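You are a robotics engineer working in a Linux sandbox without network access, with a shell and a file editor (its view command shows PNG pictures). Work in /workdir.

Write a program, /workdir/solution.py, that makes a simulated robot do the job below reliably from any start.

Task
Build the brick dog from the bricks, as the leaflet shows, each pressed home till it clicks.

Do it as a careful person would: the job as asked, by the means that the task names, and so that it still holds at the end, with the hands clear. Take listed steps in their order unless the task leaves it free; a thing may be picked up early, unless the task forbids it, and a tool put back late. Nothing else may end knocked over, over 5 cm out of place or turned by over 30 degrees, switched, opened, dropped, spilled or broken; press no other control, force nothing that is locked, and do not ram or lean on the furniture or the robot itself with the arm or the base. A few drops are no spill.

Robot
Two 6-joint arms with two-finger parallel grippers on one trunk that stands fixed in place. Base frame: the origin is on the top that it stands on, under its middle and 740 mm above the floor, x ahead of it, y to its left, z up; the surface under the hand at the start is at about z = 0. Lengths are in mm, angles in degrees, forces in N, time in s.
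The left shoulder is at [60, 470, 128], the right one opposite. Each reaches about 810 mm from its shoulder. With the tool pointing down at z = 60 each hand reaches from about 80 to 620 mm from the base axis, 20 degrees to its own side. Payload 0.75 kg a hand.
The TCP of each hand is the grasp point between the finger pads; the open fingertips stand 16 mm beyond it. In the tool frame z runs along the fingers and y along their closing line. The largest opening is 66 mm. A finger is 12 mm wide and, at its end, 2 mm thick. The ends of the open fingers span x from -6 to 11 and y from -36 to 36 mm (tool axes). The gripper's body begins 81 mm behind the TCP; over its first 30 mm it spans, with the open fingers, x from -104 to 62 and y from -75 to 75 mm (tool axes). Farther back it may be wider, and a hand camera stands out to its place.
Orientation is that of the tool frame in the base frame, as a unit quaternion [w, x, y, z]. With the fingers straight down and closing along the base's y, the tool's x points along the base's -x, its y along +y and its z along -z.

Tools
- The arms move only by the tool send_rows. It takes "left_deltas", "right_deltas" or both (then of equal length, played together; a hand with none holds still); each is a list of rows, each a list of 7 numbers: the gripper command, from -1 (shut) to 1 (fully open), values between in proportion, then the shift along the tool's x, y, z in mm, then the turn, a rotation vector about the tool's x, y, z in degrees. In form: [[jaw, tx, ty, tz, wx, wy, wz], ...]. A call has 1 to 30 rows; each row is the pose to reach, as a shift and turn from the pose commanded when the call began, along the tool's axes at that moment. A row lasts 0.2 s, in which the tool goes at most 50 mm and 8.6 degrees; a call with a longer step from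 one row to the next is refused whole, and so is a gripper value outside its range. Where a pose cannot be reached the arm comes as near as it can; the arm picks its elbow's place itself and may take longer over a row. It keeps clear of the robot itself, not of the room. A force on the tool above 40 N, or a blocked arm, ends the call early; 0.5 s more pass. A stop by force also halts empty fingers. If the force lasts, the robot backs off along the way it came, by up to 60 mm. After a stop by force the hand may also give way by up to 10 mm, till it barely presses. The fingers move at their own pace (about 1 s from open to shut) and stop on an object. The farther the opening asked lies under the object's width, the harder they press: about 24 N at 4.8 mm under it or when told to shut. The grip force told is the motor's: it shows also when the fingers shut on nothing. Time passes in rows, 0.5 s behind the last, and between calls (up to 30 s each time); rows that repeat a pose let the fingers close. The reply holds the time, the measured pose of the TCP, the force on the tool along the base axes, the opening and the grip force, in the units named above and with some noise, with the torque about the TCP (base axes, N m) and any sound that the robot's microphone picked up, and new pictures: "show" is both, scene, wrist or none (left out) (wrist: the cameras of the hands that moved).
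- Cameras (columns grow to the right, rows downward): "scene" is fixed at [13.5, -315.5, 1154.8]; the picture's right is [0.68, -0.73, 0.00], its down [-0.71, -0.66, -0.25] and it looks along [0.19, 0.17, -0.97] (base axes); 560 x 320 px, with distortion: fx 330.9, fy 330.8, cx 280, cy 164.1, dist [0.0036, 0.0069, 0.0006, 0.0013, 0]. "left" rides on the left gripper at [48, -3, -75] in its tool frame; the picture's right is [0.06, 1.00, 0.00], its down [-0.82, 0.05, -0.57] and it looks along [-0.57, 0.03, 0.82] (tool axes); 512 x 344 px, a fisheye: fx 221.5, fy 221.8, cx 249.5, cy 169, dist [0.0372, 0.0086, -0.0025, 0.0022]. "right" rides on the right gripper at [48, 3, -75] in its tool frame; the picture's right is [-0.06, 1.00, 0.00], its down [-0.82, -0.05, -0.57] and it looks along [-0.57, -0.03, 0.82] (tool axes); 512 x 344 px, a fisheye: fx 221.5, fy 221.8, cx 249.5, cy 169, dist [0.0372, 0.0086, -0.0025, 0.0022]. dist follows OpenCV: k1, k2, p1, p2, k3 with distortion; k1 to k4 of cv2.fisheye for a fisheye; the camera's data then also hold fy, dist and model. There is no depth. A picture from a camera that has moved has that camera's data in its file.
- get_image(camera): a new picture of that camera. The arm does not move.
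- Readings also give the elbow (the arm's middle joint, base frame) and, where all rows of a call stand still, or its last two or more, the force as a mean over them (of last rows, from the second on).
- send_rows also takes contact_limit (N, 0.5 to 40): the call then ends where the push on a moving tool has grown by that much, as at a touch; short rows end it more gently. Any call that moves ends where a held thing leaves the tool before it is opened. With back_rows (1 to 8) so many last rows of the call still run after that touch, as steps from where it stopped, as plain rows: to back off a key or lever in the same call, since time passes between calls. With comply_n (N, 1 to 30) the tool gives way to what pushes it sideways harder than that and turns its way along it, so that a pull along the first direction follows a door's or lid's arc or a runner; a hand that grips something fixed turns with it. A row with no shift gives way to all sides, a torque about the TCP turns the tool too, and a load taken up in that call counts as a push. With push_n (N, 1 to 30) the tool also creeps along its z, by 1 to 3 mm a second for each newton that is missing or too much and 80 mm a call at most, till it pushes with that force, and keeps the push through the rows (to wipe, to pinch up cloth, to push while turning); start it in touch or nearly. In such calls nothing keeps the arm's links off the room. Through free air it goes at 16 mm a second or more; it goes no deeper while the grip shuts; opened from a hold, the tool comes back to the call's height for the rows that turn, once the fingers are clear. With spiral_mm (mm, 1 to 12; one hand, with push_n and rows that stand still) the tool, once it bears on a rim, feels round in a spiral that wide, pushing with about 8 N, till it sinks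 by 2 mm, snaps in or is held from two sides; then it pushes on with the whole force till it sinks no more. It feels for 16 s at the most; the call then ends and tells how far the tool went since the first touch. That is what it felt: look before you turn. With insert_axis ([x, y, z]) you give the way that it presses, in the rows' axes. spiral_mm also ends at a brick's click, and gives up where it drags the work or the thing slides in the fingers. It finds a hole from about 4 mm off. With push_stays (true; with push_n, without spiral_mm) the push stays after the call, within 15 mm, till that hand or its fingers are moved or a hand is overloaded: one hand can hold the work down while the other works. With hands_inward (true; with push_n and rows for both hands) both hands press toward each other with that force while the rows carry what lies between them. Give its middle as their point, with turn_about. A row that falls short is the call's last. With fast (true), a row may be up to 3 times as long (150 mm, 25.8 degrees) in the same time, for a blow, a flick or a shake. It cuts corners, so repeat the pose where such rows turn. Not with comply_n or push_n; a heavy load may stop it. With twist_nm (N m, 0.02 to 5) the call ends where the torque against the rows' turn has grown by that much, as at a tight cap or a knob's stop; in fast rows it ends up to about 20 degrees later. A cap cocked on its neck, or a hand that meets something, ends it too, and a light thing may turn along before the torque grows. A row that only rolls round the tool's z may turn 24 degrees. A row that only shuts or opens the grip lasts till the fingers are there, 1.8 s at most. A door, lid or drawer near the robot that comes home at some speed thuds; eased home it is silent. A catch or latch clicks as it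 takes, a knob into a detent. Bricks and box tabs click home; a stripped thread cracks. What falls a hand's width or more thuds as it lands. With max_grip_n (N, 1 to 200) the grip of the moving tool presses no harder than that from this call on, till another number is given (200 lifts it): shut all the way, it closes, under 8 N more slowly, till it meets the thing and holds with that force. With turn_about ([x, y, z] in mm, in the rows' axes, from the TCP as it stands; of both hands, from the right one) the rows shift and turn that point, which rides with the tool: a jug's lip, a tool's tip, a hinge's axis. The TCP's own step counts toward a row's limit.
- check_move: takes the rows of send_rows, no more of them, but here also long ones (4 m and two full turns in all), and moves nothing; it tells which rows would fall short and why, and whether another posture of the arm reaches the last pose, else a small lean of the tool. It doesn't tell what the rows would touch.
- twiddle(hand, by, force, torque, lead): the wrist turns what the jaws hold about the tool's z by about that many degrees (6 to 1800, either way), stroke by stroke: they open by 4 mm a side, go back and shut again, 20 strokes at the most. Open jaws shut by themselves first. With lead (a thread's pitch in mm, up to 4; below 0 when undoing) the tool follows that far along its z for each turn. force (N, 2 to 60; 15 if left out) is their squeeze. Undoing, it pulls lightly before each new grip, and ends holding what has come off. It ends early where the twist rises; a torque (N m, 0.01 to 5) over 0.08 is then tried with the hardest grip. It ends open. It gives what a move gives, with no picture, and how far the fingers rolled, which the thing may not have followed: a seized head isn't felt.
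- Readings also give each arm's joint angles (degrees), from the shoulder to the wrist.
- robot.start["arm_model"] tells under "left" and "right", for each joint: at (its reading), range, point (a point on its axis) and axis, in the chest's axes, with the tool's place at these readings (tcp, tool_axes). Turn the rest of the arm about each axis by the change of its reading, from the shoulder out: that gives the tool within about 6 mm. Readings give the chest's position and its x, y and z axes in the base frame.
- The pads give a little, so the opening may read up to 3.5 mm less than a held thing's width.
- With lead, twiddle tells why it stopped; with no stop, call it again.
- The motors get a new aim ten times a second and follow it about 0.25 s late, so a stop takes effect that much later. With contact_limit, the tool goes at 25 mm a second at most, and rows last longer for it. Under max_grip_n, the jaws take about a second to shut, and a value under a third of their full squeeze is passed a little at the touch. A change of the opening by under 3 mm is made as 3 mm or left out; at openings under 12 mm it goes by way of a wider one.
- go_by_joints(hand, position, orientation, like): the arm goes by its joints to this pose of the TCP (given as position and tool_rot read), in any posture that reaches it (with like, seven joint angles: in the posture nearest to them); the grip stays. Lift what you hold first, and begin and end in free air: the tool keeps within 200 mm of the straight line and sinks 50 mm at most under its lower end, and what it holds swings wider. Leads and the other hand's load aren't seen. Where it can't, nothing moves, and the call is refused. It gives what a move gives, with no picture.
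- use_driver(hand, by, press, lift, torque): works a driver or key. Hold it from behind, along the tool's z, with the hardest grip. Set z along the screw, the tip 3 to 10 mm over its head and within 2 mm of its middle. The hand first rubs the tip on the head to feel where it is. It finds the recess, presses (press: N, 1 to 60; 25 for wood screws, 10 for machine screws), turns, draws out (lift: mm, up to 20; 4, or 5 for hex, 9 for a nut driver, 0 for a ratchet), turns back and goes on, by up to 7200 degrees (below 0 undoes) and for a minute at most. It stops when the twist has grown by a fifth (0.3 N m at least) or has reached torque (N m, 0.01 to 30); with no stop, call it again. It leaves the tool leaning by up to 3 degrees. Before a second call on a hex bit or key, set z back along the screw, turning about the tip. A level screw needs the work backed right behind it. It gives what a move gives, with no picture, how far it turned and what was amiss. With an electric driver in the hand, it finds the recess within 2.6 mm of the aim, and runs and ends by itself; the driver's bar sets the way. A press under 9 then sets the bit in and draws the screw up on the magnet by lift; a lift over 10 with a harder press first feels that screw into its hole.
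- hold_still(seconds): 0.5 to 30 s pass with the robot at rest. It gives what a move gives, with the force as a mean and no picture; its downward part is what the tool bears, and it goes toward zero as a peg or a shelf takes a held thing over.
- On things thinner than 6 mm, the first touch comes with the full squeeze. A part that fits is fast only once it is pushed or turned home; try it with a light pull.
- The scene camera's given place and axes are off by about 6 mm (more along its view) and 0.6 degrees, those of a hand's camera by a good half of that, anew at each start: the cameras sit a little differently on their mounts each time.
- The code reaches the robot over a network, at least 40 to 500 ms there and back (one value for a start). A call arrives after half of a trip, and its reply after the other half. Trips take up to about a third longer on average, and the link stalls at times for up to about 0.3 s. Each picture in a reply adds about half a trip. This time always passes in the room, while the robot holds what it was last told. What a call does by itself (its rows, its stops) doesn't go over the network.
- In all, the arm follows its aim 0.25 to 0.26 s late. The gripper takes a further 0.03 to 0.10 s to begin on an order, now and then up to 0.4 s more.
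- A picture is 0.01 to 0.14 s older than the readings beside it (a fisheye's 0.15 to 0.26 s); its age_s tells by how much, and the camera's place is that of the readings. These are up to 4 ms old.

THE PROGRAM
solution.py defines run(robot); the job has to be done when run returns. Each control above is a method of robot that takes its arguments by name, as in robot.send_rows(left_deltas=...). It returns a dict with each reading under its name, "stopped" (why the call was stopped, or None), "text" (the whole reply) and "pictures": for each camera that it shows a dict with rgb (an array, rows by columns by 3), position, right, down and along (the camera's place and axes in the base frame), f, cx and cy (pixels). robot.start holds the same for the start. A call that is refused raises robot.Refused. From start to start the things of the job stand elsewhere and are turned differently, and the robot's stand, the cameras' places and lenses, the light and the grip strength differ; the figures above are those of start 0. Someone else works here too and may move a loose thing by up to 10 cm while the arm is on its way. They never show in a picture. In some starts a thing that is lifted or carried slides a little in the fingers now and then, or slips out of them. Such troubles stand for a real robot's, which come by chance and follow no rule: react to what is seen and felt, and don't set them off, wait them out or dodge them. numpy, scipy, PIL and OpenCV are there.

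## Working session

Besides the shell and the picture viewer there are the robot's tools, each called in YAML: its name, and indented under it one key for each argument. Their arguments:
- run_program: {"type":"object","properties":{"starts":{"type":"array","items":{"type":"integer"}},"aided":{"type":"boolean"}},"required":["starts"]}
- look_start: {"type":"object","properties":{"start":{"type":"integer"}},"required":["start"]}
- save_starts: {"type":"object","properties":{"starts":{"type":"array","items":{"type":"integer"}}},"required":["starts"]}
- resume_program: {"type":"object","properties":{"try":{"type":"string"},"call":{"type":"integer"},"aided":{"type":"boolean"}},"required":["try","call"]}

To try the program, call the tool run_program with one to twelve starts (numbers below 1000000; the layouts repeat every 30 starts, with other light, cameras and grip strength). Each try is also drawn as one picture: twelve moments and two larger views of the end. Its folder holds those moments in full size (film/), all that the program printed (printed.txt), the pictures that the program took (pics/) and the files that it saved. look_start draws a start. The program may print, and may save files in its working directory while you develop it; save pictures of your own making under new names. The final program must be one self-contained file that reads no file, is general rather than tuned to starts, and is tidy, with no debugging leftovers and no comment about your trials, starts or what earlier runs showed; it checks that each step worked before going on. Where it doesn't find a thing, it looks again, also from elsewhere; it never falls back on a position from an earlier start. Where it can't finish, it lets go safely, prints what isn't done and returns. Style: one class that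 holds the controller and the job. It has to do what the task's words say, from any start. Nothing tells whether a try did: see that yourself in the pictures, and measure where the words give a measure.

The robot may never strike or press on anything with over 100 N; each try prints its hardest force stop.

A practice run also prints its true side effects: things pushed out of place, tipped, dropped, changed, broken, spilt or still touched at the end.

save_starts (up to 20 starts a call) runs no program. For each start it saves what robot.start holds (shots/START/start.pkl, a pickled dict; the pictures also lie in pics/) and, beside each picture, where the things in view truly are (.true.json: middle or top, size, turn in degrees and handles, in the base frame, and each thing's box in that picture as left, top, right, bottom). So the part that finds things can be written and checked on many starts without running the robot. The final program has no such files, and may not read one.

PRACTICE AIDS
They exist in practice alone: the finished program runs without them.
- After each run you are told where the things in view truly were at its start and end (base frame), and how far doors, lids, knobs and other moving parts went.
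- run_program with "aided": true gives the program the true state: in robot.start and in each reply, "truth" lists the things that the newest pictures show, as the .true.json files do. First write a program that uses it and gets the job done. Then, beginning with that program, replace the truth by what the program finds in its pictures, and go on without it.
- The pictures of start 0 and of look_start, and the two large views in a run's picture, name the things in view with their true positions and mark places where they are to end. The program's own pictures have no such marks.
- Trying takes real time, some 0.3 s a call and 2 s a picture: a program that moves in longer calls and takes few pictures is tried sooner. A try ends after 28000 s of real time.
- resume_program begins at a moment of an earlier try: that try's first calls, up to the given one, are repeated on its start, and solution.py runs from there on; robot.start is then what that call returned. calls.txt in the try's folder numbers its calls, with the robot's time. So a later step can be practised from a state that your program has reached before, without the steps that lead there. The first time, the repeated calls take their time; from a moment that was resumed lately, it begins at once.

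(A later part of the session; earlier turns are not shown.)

```bash
cd /workdir; cat src/d0.py src/g0.py
```

```text
COMPASS = np.c_[np.cos(np.arange(24) * np.pi / 12), np.sin(np.arange(24) * np.pi / 12)]
FAMILIES = (('white', 'black'), ('orange',), ('red',), ('blue',))

def symmetry(kind):
    s = shape(kind)
    return 360 if s.form == 'slope' else 90 if s.half[0] == s.half[1] else 180

@lru_cache(None)
def hull_points(kind):
    s = shape(kind)
    return np.vstack([s.corners] + [stud + ring(STUD_RADIUS, STUD_HEIGHT, 6)[0] for stud in s.studs])

def finger_hulls(width):
    return [(np.array(hull, float) + [0, width / 2, 0]) * [1, side, 1] for hull in FINGER_HULLS for side in (-1, 1)]

def shadow_mask(view, hulls):
    mask, back = np.zeros(view.usable.shape, np.uint8), inverse(view.camera)
    for corners in hulls:
        for face in apply(back, corners)[ConvexHull(corners).simplices]:
            border = np.vstack([np.linspace(a, b, 8) for a, b in zip(face, np.roll(face, -1, 0))])
            if border[:, 2].max() > 0:
                cv2.fillPoly(mask, [project(view, border).round().astype(np.int32)], 1)
    return mask

def on_level(view, uv, z):
    directions, eye = rays(view, uv) @ view.camera[:3, :3].T, view.camera[:3, 3]
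    return eye + directions * ((z - eye[2]) / np.minimum(directions[:, 2:], -0.05))

def is_below(view, point):
    eye = view.camera[:3, 3]
    return np.linalg.norm(point[:2] - eye[:2]) < 1.25 * eye[2] + 20

def patches(view, colours, hidden, widest=None):
    """Outlines of what has one of the colours; with widest (px), without the parts that are wider than that."""
    chance = sum(view.colour[CHANNEL[c]] for c in colours)
    mask = cv2.morphologyEx((chance > 0.5).astype(np.uint8), cv2.MORPH_CLOSE, np.ones((3, 3)))
    mask &= view.usable & (hidden == 0)
    if widest:
        core = cv2.distanceTransform(np.pad(mask, 1, mode='edge'), cv2.DIST_L2, 5)[1:-1, 1:-1] > widest / 2
        mask &= cv2.distanceTransform(1 - core.astype(np.uint8), cv2.DIST_L2, 5) > widest * 0.54 + 1
    mask = cv2.morphologyEx(mask, cv2.MORPH_OPEN, np.ones((3, 3)))
    return [c for c in cv2.findContours(mask, cv2.RETR_EXTERNAL, cv2.CHAIN_APPROX_NONE)[0] if cv2.contourArea(c) > 30]

def sheets(view, hidden):
    """Outlines of white things that are larger than any brick."""
    return [c for c in patches(view, ('white',), hidden) if np.ptp(on_level(view, c, 0), axis=0).max() > 190]

def sheet_feet(view, hidden):
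    """Where standing sheets meet the table, as x and the span of y."""
    bare = view.colour[CHANNEL['wood']] * (hidden == 0)
    for outline in sheets(view, hidden):
        points = on_level(view, outline, 0)
        before = project(view, apply(inverse(view.camera), points - [7, 0, 0]))
        foot = points[(points[:, 0] < np.percentile(points[:, 0], 3) + 12) & (sample(bare, before) > 0.5)]
        if len(foot) > 40 and np.ptp(foot[:, 1]) > 70 and foot[:, 0].min() > 400:
            yield np.median(foot[:, 0]), foot[:, 1].min(), foot[:, 1].max()

def blobs(view, hidden):
    hidden = cv2.drawContours(hidden.copy(), sheets(view, hidden), -1, 1, cv2.FILLED)
    blocked = cv2.dilate(hidden | (1 - view.usable), np.ones((3, 3), np.uint8))
    for colours in FAMILIES:
        for contour in patches(view, colours, hidden, 70 * view.K[0, 0] / (view.camera[2, 3] - BRICK)):
            u, v = contour[:, 0].T
            hull = cv2.convexHull(contour)
            moments = cv2.moments(hull)
            shares = {c: view.colour[CHANNEL[c]][v, u].mean() for c in colours}
            yield Record(colours=colours, shares=shares, outline=hull[:, 0].astype(float), cut=blocked[v, u].mean(),
                         centre=np.array([moments['m10'], moments['m01']]) / moments['m00'])

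def outline_guesses(view, blob, kind):
    """Poses on the table whose silhouette fits the blob, with the misfit in mm."""
    s = shape(kind)
    centre = on_level(view, blob.centre, s.height / 2 + 1)[0] * [1, 1, 0]
    yaws = np.arange(0, symmetry(kind), 3.0)
    back = inverse(view.camera)
    uv = project(view, apply(back, np.array([hull_points(kind) @ turn(z=yaw).T for yaw in yaws]) + centre))
    J = (project(view, apply(back, centre + np.eye(3)[:2])) - project(view, apply(back, centre))).T
    size = np.sqrt(abs(np.linalg.det(J)))
    gaps = (blob.outline @ COMPASS.T).max(0) - (uv @ COMPASS.T).max(1) - (1.2 if s.colour == 'black' else 0.3)
    shifts = np.linalg.lstsq(COMPASS @ J, gaps.T, rcond=None)[0].T
    rest = gaps - shifts @ (COMPASS @ J).T
    misfit = np.sqrt(rest.var(1) + 0.3 * rest.mean(1) ** 2) / size
    if s.form == 'round':
        chosen = range(0, len(yaws), 5)
    else:
        chosen = np.flatnonzero((misfit <= np.roll(misfit, 1)) & (misfit < np.roll(misfit, -1)))
        chosen = sorted(chosen, key=lambda k: misfit[k])[:4 if s.form == 'slope' else 2]
    return [Record(kind=kind, misfit=misfit[k], size=size, place=flat(*(centre[:2] + shifts[k]), 0, yaws[k])) for k in chosen]

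def identify(view, blob, covers, spread):
    guesses = [g for kind in KINDS if KINDS[kind][0] in blob.colours for g in outline_guesses(view, blob, kind)]
    blob.misfits = {g.kind: g.misfit for g in sorted(guesses, key=lambda g: -g.misfit)}
    least = min(blob.misfits.values())
    guesses = [g for g in guesses if g.misfit < min(least + 1.5, 2.8 + 0.03 * shape(g.kind).half[0])]
    for g in guesses:
        s, T = shape(g.kind), inverse(view.camera) @ g.place
        reach = max(3, 2.5 * g.size)
        g.fit = fit_edges(view, T, [(s, np.eye(4))], [(c, inverse(g.place) @ p) for c, p in covers], spread, (reach, reach, 3, 2, 2, 1.5, 1.5))
        g.score = (g.fit.match - 0.15) * g.fit.count ** 0.45 - 0.5 * g.misfit + blob.shares[s.colour]
    return sorted((g for g in guesses if g.fit.match > 0.4), key=lambda g: -g.score)

def plate_guess(view, hidden):
    """Where a rectangle of the base plate's size covers the most green and the least bare table."""
    free = (hidden == 0) & (view.usable > 0)
    green = np.argwhere(free & (view.colour[CHANNEL['green']] > 0.7))[:, ::-1]
    if len(green) < 300:
        return None
    centre, span = np.median(on_level(view, green[::5], PLATE), 0), np.arange(-240, 241, 3.0)
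    grid = np.stack(np.meshgrid(span, span, indexing='ij'), -1)
    worth = ((view.colour[CHANNEL['green']] - view.colour[CHANNEL['wood']]) * free).astype(np.float32)
    best = None
    for yaw in np.arange(0, 180, 3.0):
        points = grid @ turn(z=yaw)[:, :2].T + centre
        sums = cv2.boxFilter(sample(worth, project(view, apply(inverse(view.camera), points))), -1, (33, 65), borderType=cv2.BORDER_CONSTANT)
        k = np.unravel_index(sums.argmax(), sums.shape)
        if best is None or sums[k] > best.share:
            best = Record(share=sums[k], x=points[k][0], y=points[k][1], yaw=yaw)
    return best

TIP = np.array([3.0, 0.0, 16.0])
BODY_BOXES = (((-35, 35), (-78, 78), (-110, -68)), ((35, 64), (-14, 14), (-100, -62)),
              ((-118, -30), (-28, 28), (-160, -85)), ((-40, 40), (-40, 40), (-245, -110)))
LEAFLET_LEAN = 21.0

def down(x, y, z, yaw):
    return pose((x, y, z), turn(z=yaw) @ DOWN)

def raised(T, lift):
    return pose((0, 0, lift)) @ T

def turned_about(T, pivot, rotation):
    return pose(pivot, rotation) @ pose(-np.asarray(pivot)) @ T

def box_surface(spans, spacing):
    axes = [np.linspace(low, high, int((high - low) / spacing) + 2) for low, high in spans]
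    points = np.stack(np.meshgrid(*axes), -1).reshape(-1, 3)
    return points[np.isclose(points[..., None], np.array(spans)).any((1, 2))]

@lru_cache(None)
def hand_parts():
    corners = np.array(FINGER_HULLS[0])
    tip, root = corners[[0, 1, 3, 2]], corners[[5, 4, 7, 6]]
    rims = [tip + (root - tip) * s for s in np.linspace(0, 1.1, 13) ** 1.5]
    finger = np.vstack([rim + (np.roll(rim, 1, 0) - rim) * s for rim in rims for s in (0, 1 / 3, 2 / 3)])
    return finger, np.vstack([box_surface(spans, 22) for spans in BODY_BOXES])

def hand_points(width):
    finger, body = hand_parts()
    finger = finger + [0, width / 2, 0]
    return np.vstack([finger, finger * [1, -1, 1], body])

def solid(place, half, top, rounding=0.0):
    """An upright box with rounded sides that reaches down without end."""
    return Record(back=inverse(place), half=np.array(half, float), top=top, rounding=rounding)

def part_solids(s, place):
    rounding = s.half[0] if s.form == 'round' else 0.0
    studs = solid(place @ pose(s.studs.mean(0)), np.ptp(s.studs[:, :2], axis=0) / 2 + STUD_RADIUS, STUD_HEIGHT, STUD_RADIUS)
    return [solid(place, s.half, s.height, rounding), studs]

def leaflet_solid(x, y_from, y_to):
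    return solid(pose((x - 3, (y_from + y_to) / 2, 0), turn(y=LEAFLET_LEAN)) @ pose((100, 0, 0)), (100, (y_to - y_from) / 2 + 5), 300)

def distances(solids, points):
    """Signed distance from each point to the nearest solid."""
    back = np.array([s.back for s in solids])
    rounding, top = np.array([[s.rounding, s.top] for s in solids]).T[..., None]
    local = points @ back[:, :3, :3].transpose(0, 2, 1) + back[:, None, :3, 3]
    x, y = np.moveaxis(np.abs(local[..., :2]) - np.array([s.half for s in solids])[:, None], -1, 0) + rounding
    side = np.hypot(np.maximum(x, 0), np.maximum(y, 0)) + np.minimum(np.maximum(x, y), 0) - rounding
    above = local[..., 2] - top
    return (np.hypot(np.maximum(side, 0), np.maximum(above, 0)) + np.minimum(np.maximum(side, above), 0)).min(0)

def clearance(solids, tool, points):
    """Least room round points that ride on the tool; those far from the fingertips need more."""
    return float((distances(solids, apply(tool, points)) - 0.05 * np.clip(TIP[2] - points[:, 2], 0, 120)).min())

@lru_cache(None)
def grasps(kind):
    """Ways to hold an upright brick, the most upright first."""
    s, ways = shape(kind), []
    for yaw in range(0, 360, 15 if s.form == 'round' else 90):
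        across = 1 if yaw % 180 == 0 or s.form == 'round' else 0
        width = 2 * s.half[across]
        if width > 50 or (s.form == 'slope' and across == 0):
            continue
        for pitch in (0, 8, -8, 16, -16, 24, -24):
            for roll in (0, 5, -5, 10, -10):
                dip = 5.6 * abs(np.sin(np.radians(pitch))) + width / 2 * abs(np.sin(np.radians(roll)))
                height = 7.5 + 0.5 * dip if s.height == BRICK else 2.0 + 0.7 * dip
                if height > s.height - 2.5:
                    continue
                centre = pose((-5.5 if s.form == 'slope' else 0, 0, height + 3))
                tool, held = (centre @ down(0, 0, 0, yaw) @ pose(rotation=turn(y=pitch) @ turn(x=r)) @ pose([0, 0, 3] - TIP) for r in (roll, 0))
                cost = (pitch / 12) ** 2 + abs(roll) * 0.8 + (width > 40) + 0.5 * (yaw % 90 != 0) + (width < 20)
                ways.append(Record(tool=tool, held=held, width=width, cost=cost, level=roll == 0))
    return sorted(ways, key=lambda way: way.cost)
```

```bash
cd /workdir; cat src/j0.py
```

```text
ARM_SPREAD = np.array([1.5, 1.5, 1.5, 2, 2, 2.5, 1, 1, 0.7, 0.7, 0.7, 0.2, 0.2, 0.3, 2, 2, 2, 0.4, 0.4, 0.5])
ARM_DRIFT = np.r_[0.03, 0.03, 0.04, 0.06, 0.06, 0.06, np.zeros(8), 0.15, 0.15, 0.15, 0, 0, 0]
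SIGHT_NOISE = np.diag(np.array([0.15, 0.15, 0.3, 0.12, 0.12, 0.08]) ** 2)
DITHER = np.array([0.3, 0, 0.8, 0.5, 0.5, 0.5])
STIFFNESS, PRESS_STEP = np.array([4900, 4900, 4900, 2500, 2500, 2500]), 5.0
DETOUR = 4.0
SURVEY_ROWS = {'left': (110, 340), 'right': (-110, -320, -500)}
SURVEY_VIEWS = ((290, 6), (330, 24), (230, -8), (230, -30))
Setback = RuntimeError

def bend(chain, q, errors):
    out = q + errors[:6]
    out[1:3] += errors[6:8] * forward(chain, q)[1][2, 1:3] * 180 / np.pi / 400
    return out

def true_tool(chain, q, errors):
    return from_twist(errors[14:]) @ forward(chain, bend(chain, q, errors))[0] @ from_twist(errors[8:14])

def slopes(function, x, step=0.01):
    y = function(x)
    return np.array([(function(x + d) - y) / step for d in np.eye(len(x)) * step]).T

def resting_lead(chain, q, rising=0):
    """How far the command has to lead the joints to bear the arm's weight, and the shoulder's friction on the way up or down."""
    lever = np.abs(forward(chain, q)[1][2, 1:3]) * 180 / np.pi
    return np.array([0, -0.0022 * lever[0] * (1 + 0.55 * rising), -0.0013 * lever[1], 0, 0, 0])

def joint_path(chain, start, goal, pace):
    gap = max(np.linalg.norm(forward(chain, q)[1][:3] @ (goal - start)) for q in (start, goal))
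    twist = max(np.linalg.norm(forward(chain, q)[1][3:] @ (goal - start)) for q in (start, goal))
    count = int(np.ceil(max(gap / pace, twist / min(7.5, pace / 2)) - 1e-3))
    return list(np.linspace(start, goal, count + 1)[1:])

class BrickDog:
    def __init__(self, robot):
        self.robot = robot
        self.state, self.cov = np.zeros(0), np.zeros((0, 0))
        self.dog, self.loose, self.leaflets, self.fence, self.clicks = None, [], [], (0, 0), 0
        self.steps, self.dog_seen = leaflet_steps(), False
        start = robot.start
        chest = pose(start['chest position'], Rotation.from_matrix(np.array(start['chest axes'], float).T).as_matrix())
        self.arms = [Record(hand=hand, side=side, chain=make_chain(start['arm_model'][hand], chest), jaw=1.0, q=None,
                            held=None, exact=False, parked=False, slots=self.add_state(np.zeros(20), ARM_SPREAD))
                     for hand, side in (('left', 1), ('right', -1))]
        self.read(start)
        for arm in self.arms:
            view = make_view(start['pictures'][arm.hand])
            arm.mount = inverse(fit_fingers(view, inverse(view.camera) @ arm.reading, arm.width).T)
            arm.command = arm.q.copy()

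    # Belief: one Kalman filter holds the errors of both arms and the places of all things.

    def add_state(self, values, spread):
        slots = len(self.state) + np.arange(len(values))
        self.state, self.cov = np.r_[self.state, values], np.pad(self.cov, (0, len(values)))
        self.cov[slots, slots] = np.square(spread)
        return slots

    def read(self, reply):
        self.pictures = dict(reply.get('pictures') or {})
        self.clicks += reply['text'].count('click')
        for arm in self.arms:
            arm.reading = quaternion_pose(reply[arm.hand + '_position'], reply[arm.hand + '_tool_rot'])
            arm.width, arm.push = reply[arm.hand + '_grip_width'], reply[arm.hand + '_wrist_force'][2]
            told = np.array(reply[arm.hand + '_joint angles'], float)[JOINTS]
            q = solve_joints(arm.chain, arm.reading, told)
            q = told if q is None or np.abs(q - told).max() > 1 else q
            if arm.q is not None:
                self.cov[arm.slots, arm.slots] += ARM_DRIFT ** 2 * np.linalg.norm(q - arm.q) / 30
            arm.q = q

    def tool(self, arm, q=None):
        return true_tool(arm.chain, arm.q if q is None else q, self.state[arm.slots])

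    def place_of(self, thing):
        x, y, yaw = self.state[thing.slots]
        return flat(x, y, 0, yaw)

    def set_place(self, thing, place, spread=15.0):
        self.state[thing.slots] = [*place[:2, 3], heading(place)]
        self.cov[thing.slots], self.cov[:, thing.slots] = 0, 0
        self.cov[thing.slots, thing.slots] = spread ** 2

    def new_thing(self, kind, place, **more):
        thing = Record(kind=kind, parts=[(shape(kind), np.eye(4))], slots=self.add_state(np.zeros(3), 1), **more)
        self.set_place(thing, place)
        return thing

    def prediction(self, arm, thing):
        """Where the camera should see the thing, and how that depends on the belief."""
        slots = np.r_[arm.slots, thing.slots]
        def seen(x):
            return inverse(true_tool(arm.chain, arm.q, x[:20]) @ arm.mount) @ flat(x[20], x[21], 0, x[22])
        T = seen(self.state[slots])
        A = slopes(lambda x: to_twist(inverse(T) @ seen(x)), self.state[slots])
        return Record(T=T, A=A, slots=slots, S=A @ self.cov[np.ix_(slots, slots)] @ A.T)

    def update(self, arm, view, thing, fit):
        """Takes in a fitted pose. One far from the belief means that the thing was moved."""
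        before = self.state.copy(), self.cov.copy()
        for _ in range(2):
            expected = self.prediction(arm, thing)
            S = expected.S + 2 * np.linalg.inv(fit.H) + SIGHT_NOISE
            surprise = to_twist(inverse(expected.T) @ fit.free)
            if surprise @ np.linalg.solve(S, surprise) < 36:
                gain = self.cov[:, expected.slots] @ expected.A.T @ np.linalg.inv(S)
                self.state += gain @ surprise
                self.cov -= gain @ S @ gain.T
                view.camera = self.tool(arm) @ arm.mount
                thing.seen = view.camera @ fit.T
                return True
            self.set_place(thing, view.camera @ fit.T)
        self.state, self.cov = before
        return False

    # Seeing

    def look(self, arm):
        picture = self.pictures.pop(arm.hand, None) or self.robot.get_image(camera=arm.hand)['pictures'][arm.hand]
        return make_view(picture, self.tool(arm) @ arm.mount)

    def covers(self, arm, T, thing=None):
        """What may hide a thing whose pose in the camera's frame is T, in the thing's frame."""
        tool = inverse(T) @ inverse(arm.mount)
        covers = finger_covers(tool, arm.width)
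        if arm.held and arm.held is not thing:
            covers.append((shape(arm.held.kind), tool @ arm.grip))
        if self.dog and self.dog is not thing:
            dog = tool @ inverse(self.tool(arm)) @ self.place_of(self.dog)
            covers += [(s, dog @ place) for s, place in self.dog.parts[1:]]
        return covers

    def measure(self, arm, view, thing, T, slack=None):
        """Fits the thing from the pose T in the camera's frame; with slack (mm), also from where its colours lie."""
        upright = np.sqrt(np.diag(self.prediction(arm, thing).S)[2:5]) + [0.7, 0.4, 0.4]
        starts = [T]
        if slack is not None:
            starts.append(fit_borders(view, T, thing.parts, self.covers(arm, T, thing), (slack, slack, *upright, slack)).T)
        fits = [fit_edges(view, start, thing.parts, self.covers(arm, start, thing), (5, 5, *upright, 5)) for start in starts]
        return max(fits, key=lambda fit: fit.match)

    def sight(self, arm, view, thing, looseness=0.1):
        """Finds a known thing near its believed place."""
        self.cov[thing.slots, thing.slots] += looseness ** 2
        expected = self.prediction(arm, thing)
        fit = self.measure(arm, view, thing, expected.T, 4 + 2 * np.sqrt(expected.S[0, 0] + expected.S[1, 1]))
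        return fit.match > 0.35 and fit.count > (300 if thing is self.dog else 40) and self.update(arm, view, thing, fit)

    def check_grip(self, arm, view):
        """Measures how the brick sits in the fingers. It can slide and turn only between the pads."""
        if arm.width < arm.held.width - 7:
            raise Setback('the brick has left the fingers')
        s, fits = shape(arm.held.kind), []
        centre = pose(apply(arm.grip, np.array([0, 0, s.height / 2])))
        parts = [(s, inverse(centre) @ arm.grip)]
        spread = (4, 1, 4, 1, 6, 4 if s.form == 'round' else 1)
        for shift, tilt in [((0, 0, 0), 0)] + [((x, 0, z), tilt) for x in (0, -4, 4) for z in (0, -3, 4) for tilt in (0, -12, 12)]:
            guess = centre @ pose(shift, turn(y=tilt))
            fits.append(fit_edges(view, inverse(arm.mount) @ guess, parts, finger_covers(inverse(guess), arm.width), spread))
            if fits[0].match > arm.held.match - 0.08:
                break
        best = max(fits, key=lambda fit: fit.match)
        arm.grip, arm.held.match = arm.mount @ best.T @ parts[0][1], best.match
        return best

    def hidden(self, arm, view, parts=()):
        tool = self.tool(arm)
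        hulls = [apply(tool, hull) for hull in finger_hulls(arm.width)]
        if arm.held:
            hulls.append(apply(tool @ arm.grip, hull_points(arm.held.kind)))
        return shadow_mask(view, hulls + [apply(self.place_of(self.dog) @ place, hull_points(s.kind)) for s, place in parts])

    def spot_dog(self, arm, view, looseness=0.1):
        if self.dog and self.sight(arm, view, self.dog, looseness):
            return True
        guess = plate_guess(view, self.hidden(arm, view))
        if guess is None or guess.share < 0.3:
            return False
        dog = self.dog or self.new_thing('base', flat(guess.x, guess.y, 0, guess.yaw))
        known = self.state[dog.slots[2]]
        yaw = known + wrap(guess.yaw - known, 180)
        fits = [self.measure(arm, view, dog, inverse(view.camera) @ flat(guess.x, guess.y, 0, yaw + half), 15)
                for half in (0, 180)[:len(dog.parts)]]
        fit = max(fits, key=lambda f: f.match)
        if fit.match > 0.35 and fit.count > 600 and self.update(arm, view, dog, fit):
            self.dog = dog
            return True
        return False

    def scan(self, arm):
        """Takes a picture and brings the list of loose bricks up to date."""
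        view = self.look(arm)
        self.dog_seen |= self.spot_dog(arm, view)
        hidden = self.hidden(arm, view, self.dog.parts if self.dog else ())
        for thing in self.loose:
            thing.fresh = thing.noticed = False
        for blob in sorted(blobs(view, hidden), key=lambda blob: blob.cut):
            self.note_blob(arm, view, blob)
        self.loose = [thing for thing in self.loose if thing.fresh or not self.is_gone(view, hidden, thing)]
        return view, hidden

    def is_gone(self, view, hidden, thing):
        place = self.place_of(thing)
        others = [body for other in self.loose if other is not thing and (other.fresh or other.known > thing.known)
                  for body in self.solids_of(other)]
        if distances(others + self.fixtures(), apply(place, np.array([[0, 0, 6.0]])))[0] < (0 if thing.known else 5):
            return True
        uv = project(view, apply(inverse(view.camera) @ place, box_surface([(-8, 8), (-8, 8), (6, 6)], 4)))
        if thing.noticed or not is_below(view, place[:3, 3]) or not sample(view.usable * (hidden == 0).astype(np.uint8), uv, cv2.INTER_NEAREST).all():
            return False
        return sample(view.colour[CHANNEL['wood']], uv).mean() > 0.8

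    def note_blob(self, arm, view, blob):
        centre, eye = on_level(view, blob.centre, 10)[0], view.camera[:3, 3]
        if not is_below(view, centre) or distances(self.fixtures(), centre[None])[0] < 3:
            return
        def gap(thing):
            return np.linalg.norm(self.state[thing.slots[:2]] - centre[:2])
        whole = blob.cut < 0.05
        thing = min((t for t in self.loose if t.colours == blob.colours and not (whole and t.fresh)), key=gap, default=None)
        if thing is None or gap(thing) > (28 if whole and thing.known else 45):
            kind = next(kind for kind in KINDS if KINDS[kind][0] in blob.colours and KINDS[kind][1] < 4)
            thing = self.new_thing(kind, pose(centre), colours=blob.colours, votes={}, known=False, fresh=False,
                                   detail=0.0, looks=0, banned=[], misfits={})
            self.loose.append(thing)
        thing.noticed = True
        if not whole:
            return
        upright = np.sqrt(np.diag(self.prediction(arm, thing).S)[2:5]) + [1, 0.5, 0.5]
        guesses = identify(view, blob, self.covers(arm, inverse(view.camera)), (5, 5, *upright, 5))
        detail = view.K[0, 0] / np.linalg.norm(centre - eye)
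        thing.detail = max(thing.detail, detail)
        thing.misfits = {kind: min(misfit, thing.misfits.get(kind, np.inf)) for kind, misfit in blob.misfits.items()}
        for kind in {g.kind for g in guesses}:
            lag = guesses[0].score - max(g.score for g in guesses if g.kind == kind)
            thing.votes[kind] = thing.votes.get(kind, 0) + detail ** 4 * np.exp(-2 * lag)
        best = next((g for g in guesses if g.kind == max(thing.votes, key=thing.votes.get)), None)
        if best is None:
            return
        offset = self.state[thing.slots[2]] - heading(view.camera @ best.fit.T)
        T = best.fit.T @ flat(0, 0, 0, offset - wrap(offset, symmetry(best.kind)))
        if not thing.known or thing.kind != best.kind:
            thing.kind, thing.parts, thing.known = best.kind, [(shape(best.kind), np.eye(4))], True
            self.set_place(thing, view.camera @ T)
        fit = self.measure(arm, view, thing, T)
        thing.fresh = fit.count > 0 and self.update(arm, view, thing, fit)

    # Room to move

    def fixtures(self):
        solids = [solid(np.eye(4), (3000, 3000), -1), solid(np.eye(4), (27, 27), 2000, 27), solid(np.eye(4), (48, 48), 50, 48)]
        for arm in self.arms:
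            solids += [solid(flat(*arm.chain.shoulder[:2], 0, yaw), (100, 41), 15) for yaw in (0, 45, 90, 135)]
            solids += [solid(flat(*arm.chain.shoulder[:2], 0, 0), (r, r), top, r) for r, top in ((66, 70), (52, 170))]
        return solids + self.leaflets

    def solids_of(self, thing, place=None):
        place = self.place_of(thing) if place is None else place
        return [body for s, part in thing.parts for body in part_solids(s, place @ part)]

    def obstacles(self, skip=None, later=()):
        """Everything that the hand has to stay clear of, with the given steps already built."""
        things = [thing for thing in self.loose if thing is not skip and thing.detail > 0] + [self.dog] * bool(self.dog)
        solids = [body for thing in things for body in self.solids_of(thing)]
        solids += [body for step in later for body in part_solids(shape(step.kind), self.place_of(self.dog) @ step.site)]
        known = np.array([(450, -520)] + [self.state[thing.slots[:2]] for thing in self.loose if thing.known])
        self.fence = max(self.fence[0], known[:, 0].max() + 85), min(self.fence[1], known[:, 1].min() - 85)
        walls = [solid(pose((self.fence[0] + 500, 0, 0)), (500, 3000), 2000), solid(pose((0, self.fence[1] - 500, 0)), (3000, 500), 2000)]
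        return solids + walls + self.fixtures()

    def joints_for(self, arm, target, seed=None):
        errors = self.state[arm.slots]
        target = inverse(from_twist(errors[14:])) @ target @ inverse(from_twist(errors[8:14]))
        if np.linalg.norm(apply(target, np.array([0, 0, -WRIST])) - arm.chain.shoulder) > STRETCH:
            return None
        bent = solve_joints(arm.chain, target, seed)
        if bent is None:
            return None
        q = bent - errors[:6]
        q += bent - bend(arm.chain, q, errors)
        return q if (q > arm.chain.limits[:, 0] + 2.5).all() and (q < arm.chain.limits[:, 1] - 2.5).all() else None

    def reach(self, arm, target, seed=None, pivot=None):
        """Joints for the target, leaning about the pivot as far as the arm's length makes it necessary."""
        pivot = target[:3, 3] if pivot is None else pivot
        outward = unit((pivot - arm.chain.shoulder) * [1, 1, 0])
        for lean in range(0, 46, 3):
            q = self.joints_for(arm, turned_about(target, pivot, turn(*np.cross(outward, [0, 0, 1]) * lean)), seed)
            if q is not None:
                return q
        raise Setback('a pose is out of reach')

    # Moving

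    def play(self, arm, path, show=False):
        """Sends joint poses as rows. Returns False if the call was cut short."""
        for first in range(0, len(path), 22):
            part = path[first:first + 22]
            back = inverse(forward(arm.chain, arm.command)[0])
            rows = [[arm.jaw, *to_twist(back @ forward(arm.chain, q)[0]).tolist()] for q in part]
            pictures = 'wrist' if show and first + 22 >= len(path) else 'none'
            reply = self.robot.send_rows(**{arm.hand + '_deltas': rows}, show=pictures)
            self.read(reply)
            arm.command, arm.parked = part[-1].copy(), False
            if reply['stopped'] or 'out of reach' in reply['text']:
                arm.command, arm.exact = arm.q.copy(), False
                return False
        return True

    def synchronise(self, arm):
        """After a stop the commanded pose is known only roughly; a move by joints sets it anew."""
        q = arm.q + resting_lead(arm.chain, arm.q)
        T = forward(arm.chain, q)[0]
        x, y, z, w = Rotation.from_matrix(T[:3, :3]).as_quat().tolist()
        self.read(self.robot.go_by_joints(hand=arm.hand, position=T[:3, 3].tolist(), orientation=[w, x, y, z],
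                                          like=np.insert(q, 2, 0).tolist()))
        arm.command, arm.exact = q, True

    def follow(self, arm, waypoints, pace=35.0, show=False):
        path = [arm.command]
        for last, q in zip([arm.q] + waypoints, waypoints):
            path += joint_path(arm.chain, path[-1], q + resting_lead(arm.chain, q, np.sign(last[1] - q[1])), pace)
        arm.lead = resting_lead(arm.chain, waypoints[-1], -1)
        if not self.play(arm, path[1:] + path[-1:], show):
            raise Setback('a move was stopped')

    def load_points(self, arm):
        points = hand_points(max(arm.width, (arm.jaw + 1) * OPENING / 2))
        if arm.held:
            s = shape(arm.held.kind)
            points = np.vstack([points, apply(arm.grip, box_surface([*np.c_[-s.half, s.half], (0, s.height)], 16))])
        return points

    def via(self, arm, q, height, radius):
        """The pose of q, raised to a height and drawn in toward the shoulder."""
        T = self.tool(arm, q)
        out = (T[:3, 3] - arm.chain.shoulder) * [1, 1, 0]
        shift = unit(out) * (np.clip(np.linalg.norm(out), *radius) - np.linalg.norm(out)) + [0, 0, max(0, height - T[2, 3])]
        return self.reach(arm, pose(shift) @ T, q)

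    def route(self, arm, goal):
        """The lowest way to the goal with room to spare, so that whatever slips falls only a little."""
        solids, points, best = self.obstacles(), self.load_points(arm), None
        def room(q):
            return clearance(solids, self.tool(arm, q), points)
        wanted = min(20, room(arm.q) - 2, room(goal) - 2)
        for height in (65, 90, 120, 150, 180, 210, 240):
            for radius in ((0, 999), (230, 420), (280, 320)):
                ends = [[self.via(arm, q, height, r) for r in ((0, 999), radius)] for q in (arm.q, goal)]
                waypoints = ends[0] + ends[1][::-1] + [goal]
                legs = [joint_path(arm.chain, a, b, 25) for a, b in zip([arm.q] + waypoints, waypoints)]
                spare = min(room(q) - (wanted if k in (0, 4) else 20) for k, leg in enumerate(legs) for q in leg + [goal] * (k == 4))
                if best is None or spare > best[0] + 1:
                    best = spare, waypoints
                if spare >= 0:
                    return waypoints
        if best[0] < -17:
            raise Setback('there is no free way')
        return best[1]

    def travel(self, arm, goal, show=True):
        for other in self.arms:
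            if other is not arm:
                self.park(other)
        self.go(arm, goal, show)

    def go(self, arm, goal, show=False):
        self.follow(arm, self.route(arm, goal), 28.0 if arm.held else 40.0, show and arm.exact)
        if not arm.exact:
            self.synchronise(arm)

    def park(self, arm):
        if not arm.parked:
            self.go(arm, self.reach(arm, down(280, 450 * arm.side, 230, 0)))
            arm.parked = True

    def survey(self):
        views = []
        for arm in self.arms[::-1]:
            for row, y in enumerate(SURVEY_ROWS[arm.hand]):
                for x, pitch in SURVEY_VIEWS[::-1 if row % 2 else 1]:
                    self.travel(arm, self.reach(arm, down(x, y, 230, 0) @ pose(rotation=turn(y=-pitch))))
                    views.append((arm, arm.q, *self.scan(arm)))
        self.leaflets = []
        for arm, q, view, hidden in views:
            view.camera = self.tool(arm, q) @ arm.mount
            self.leaflets += [leaflet_solid(*foot) for foot in sheet_feet(view, hidden)]
```

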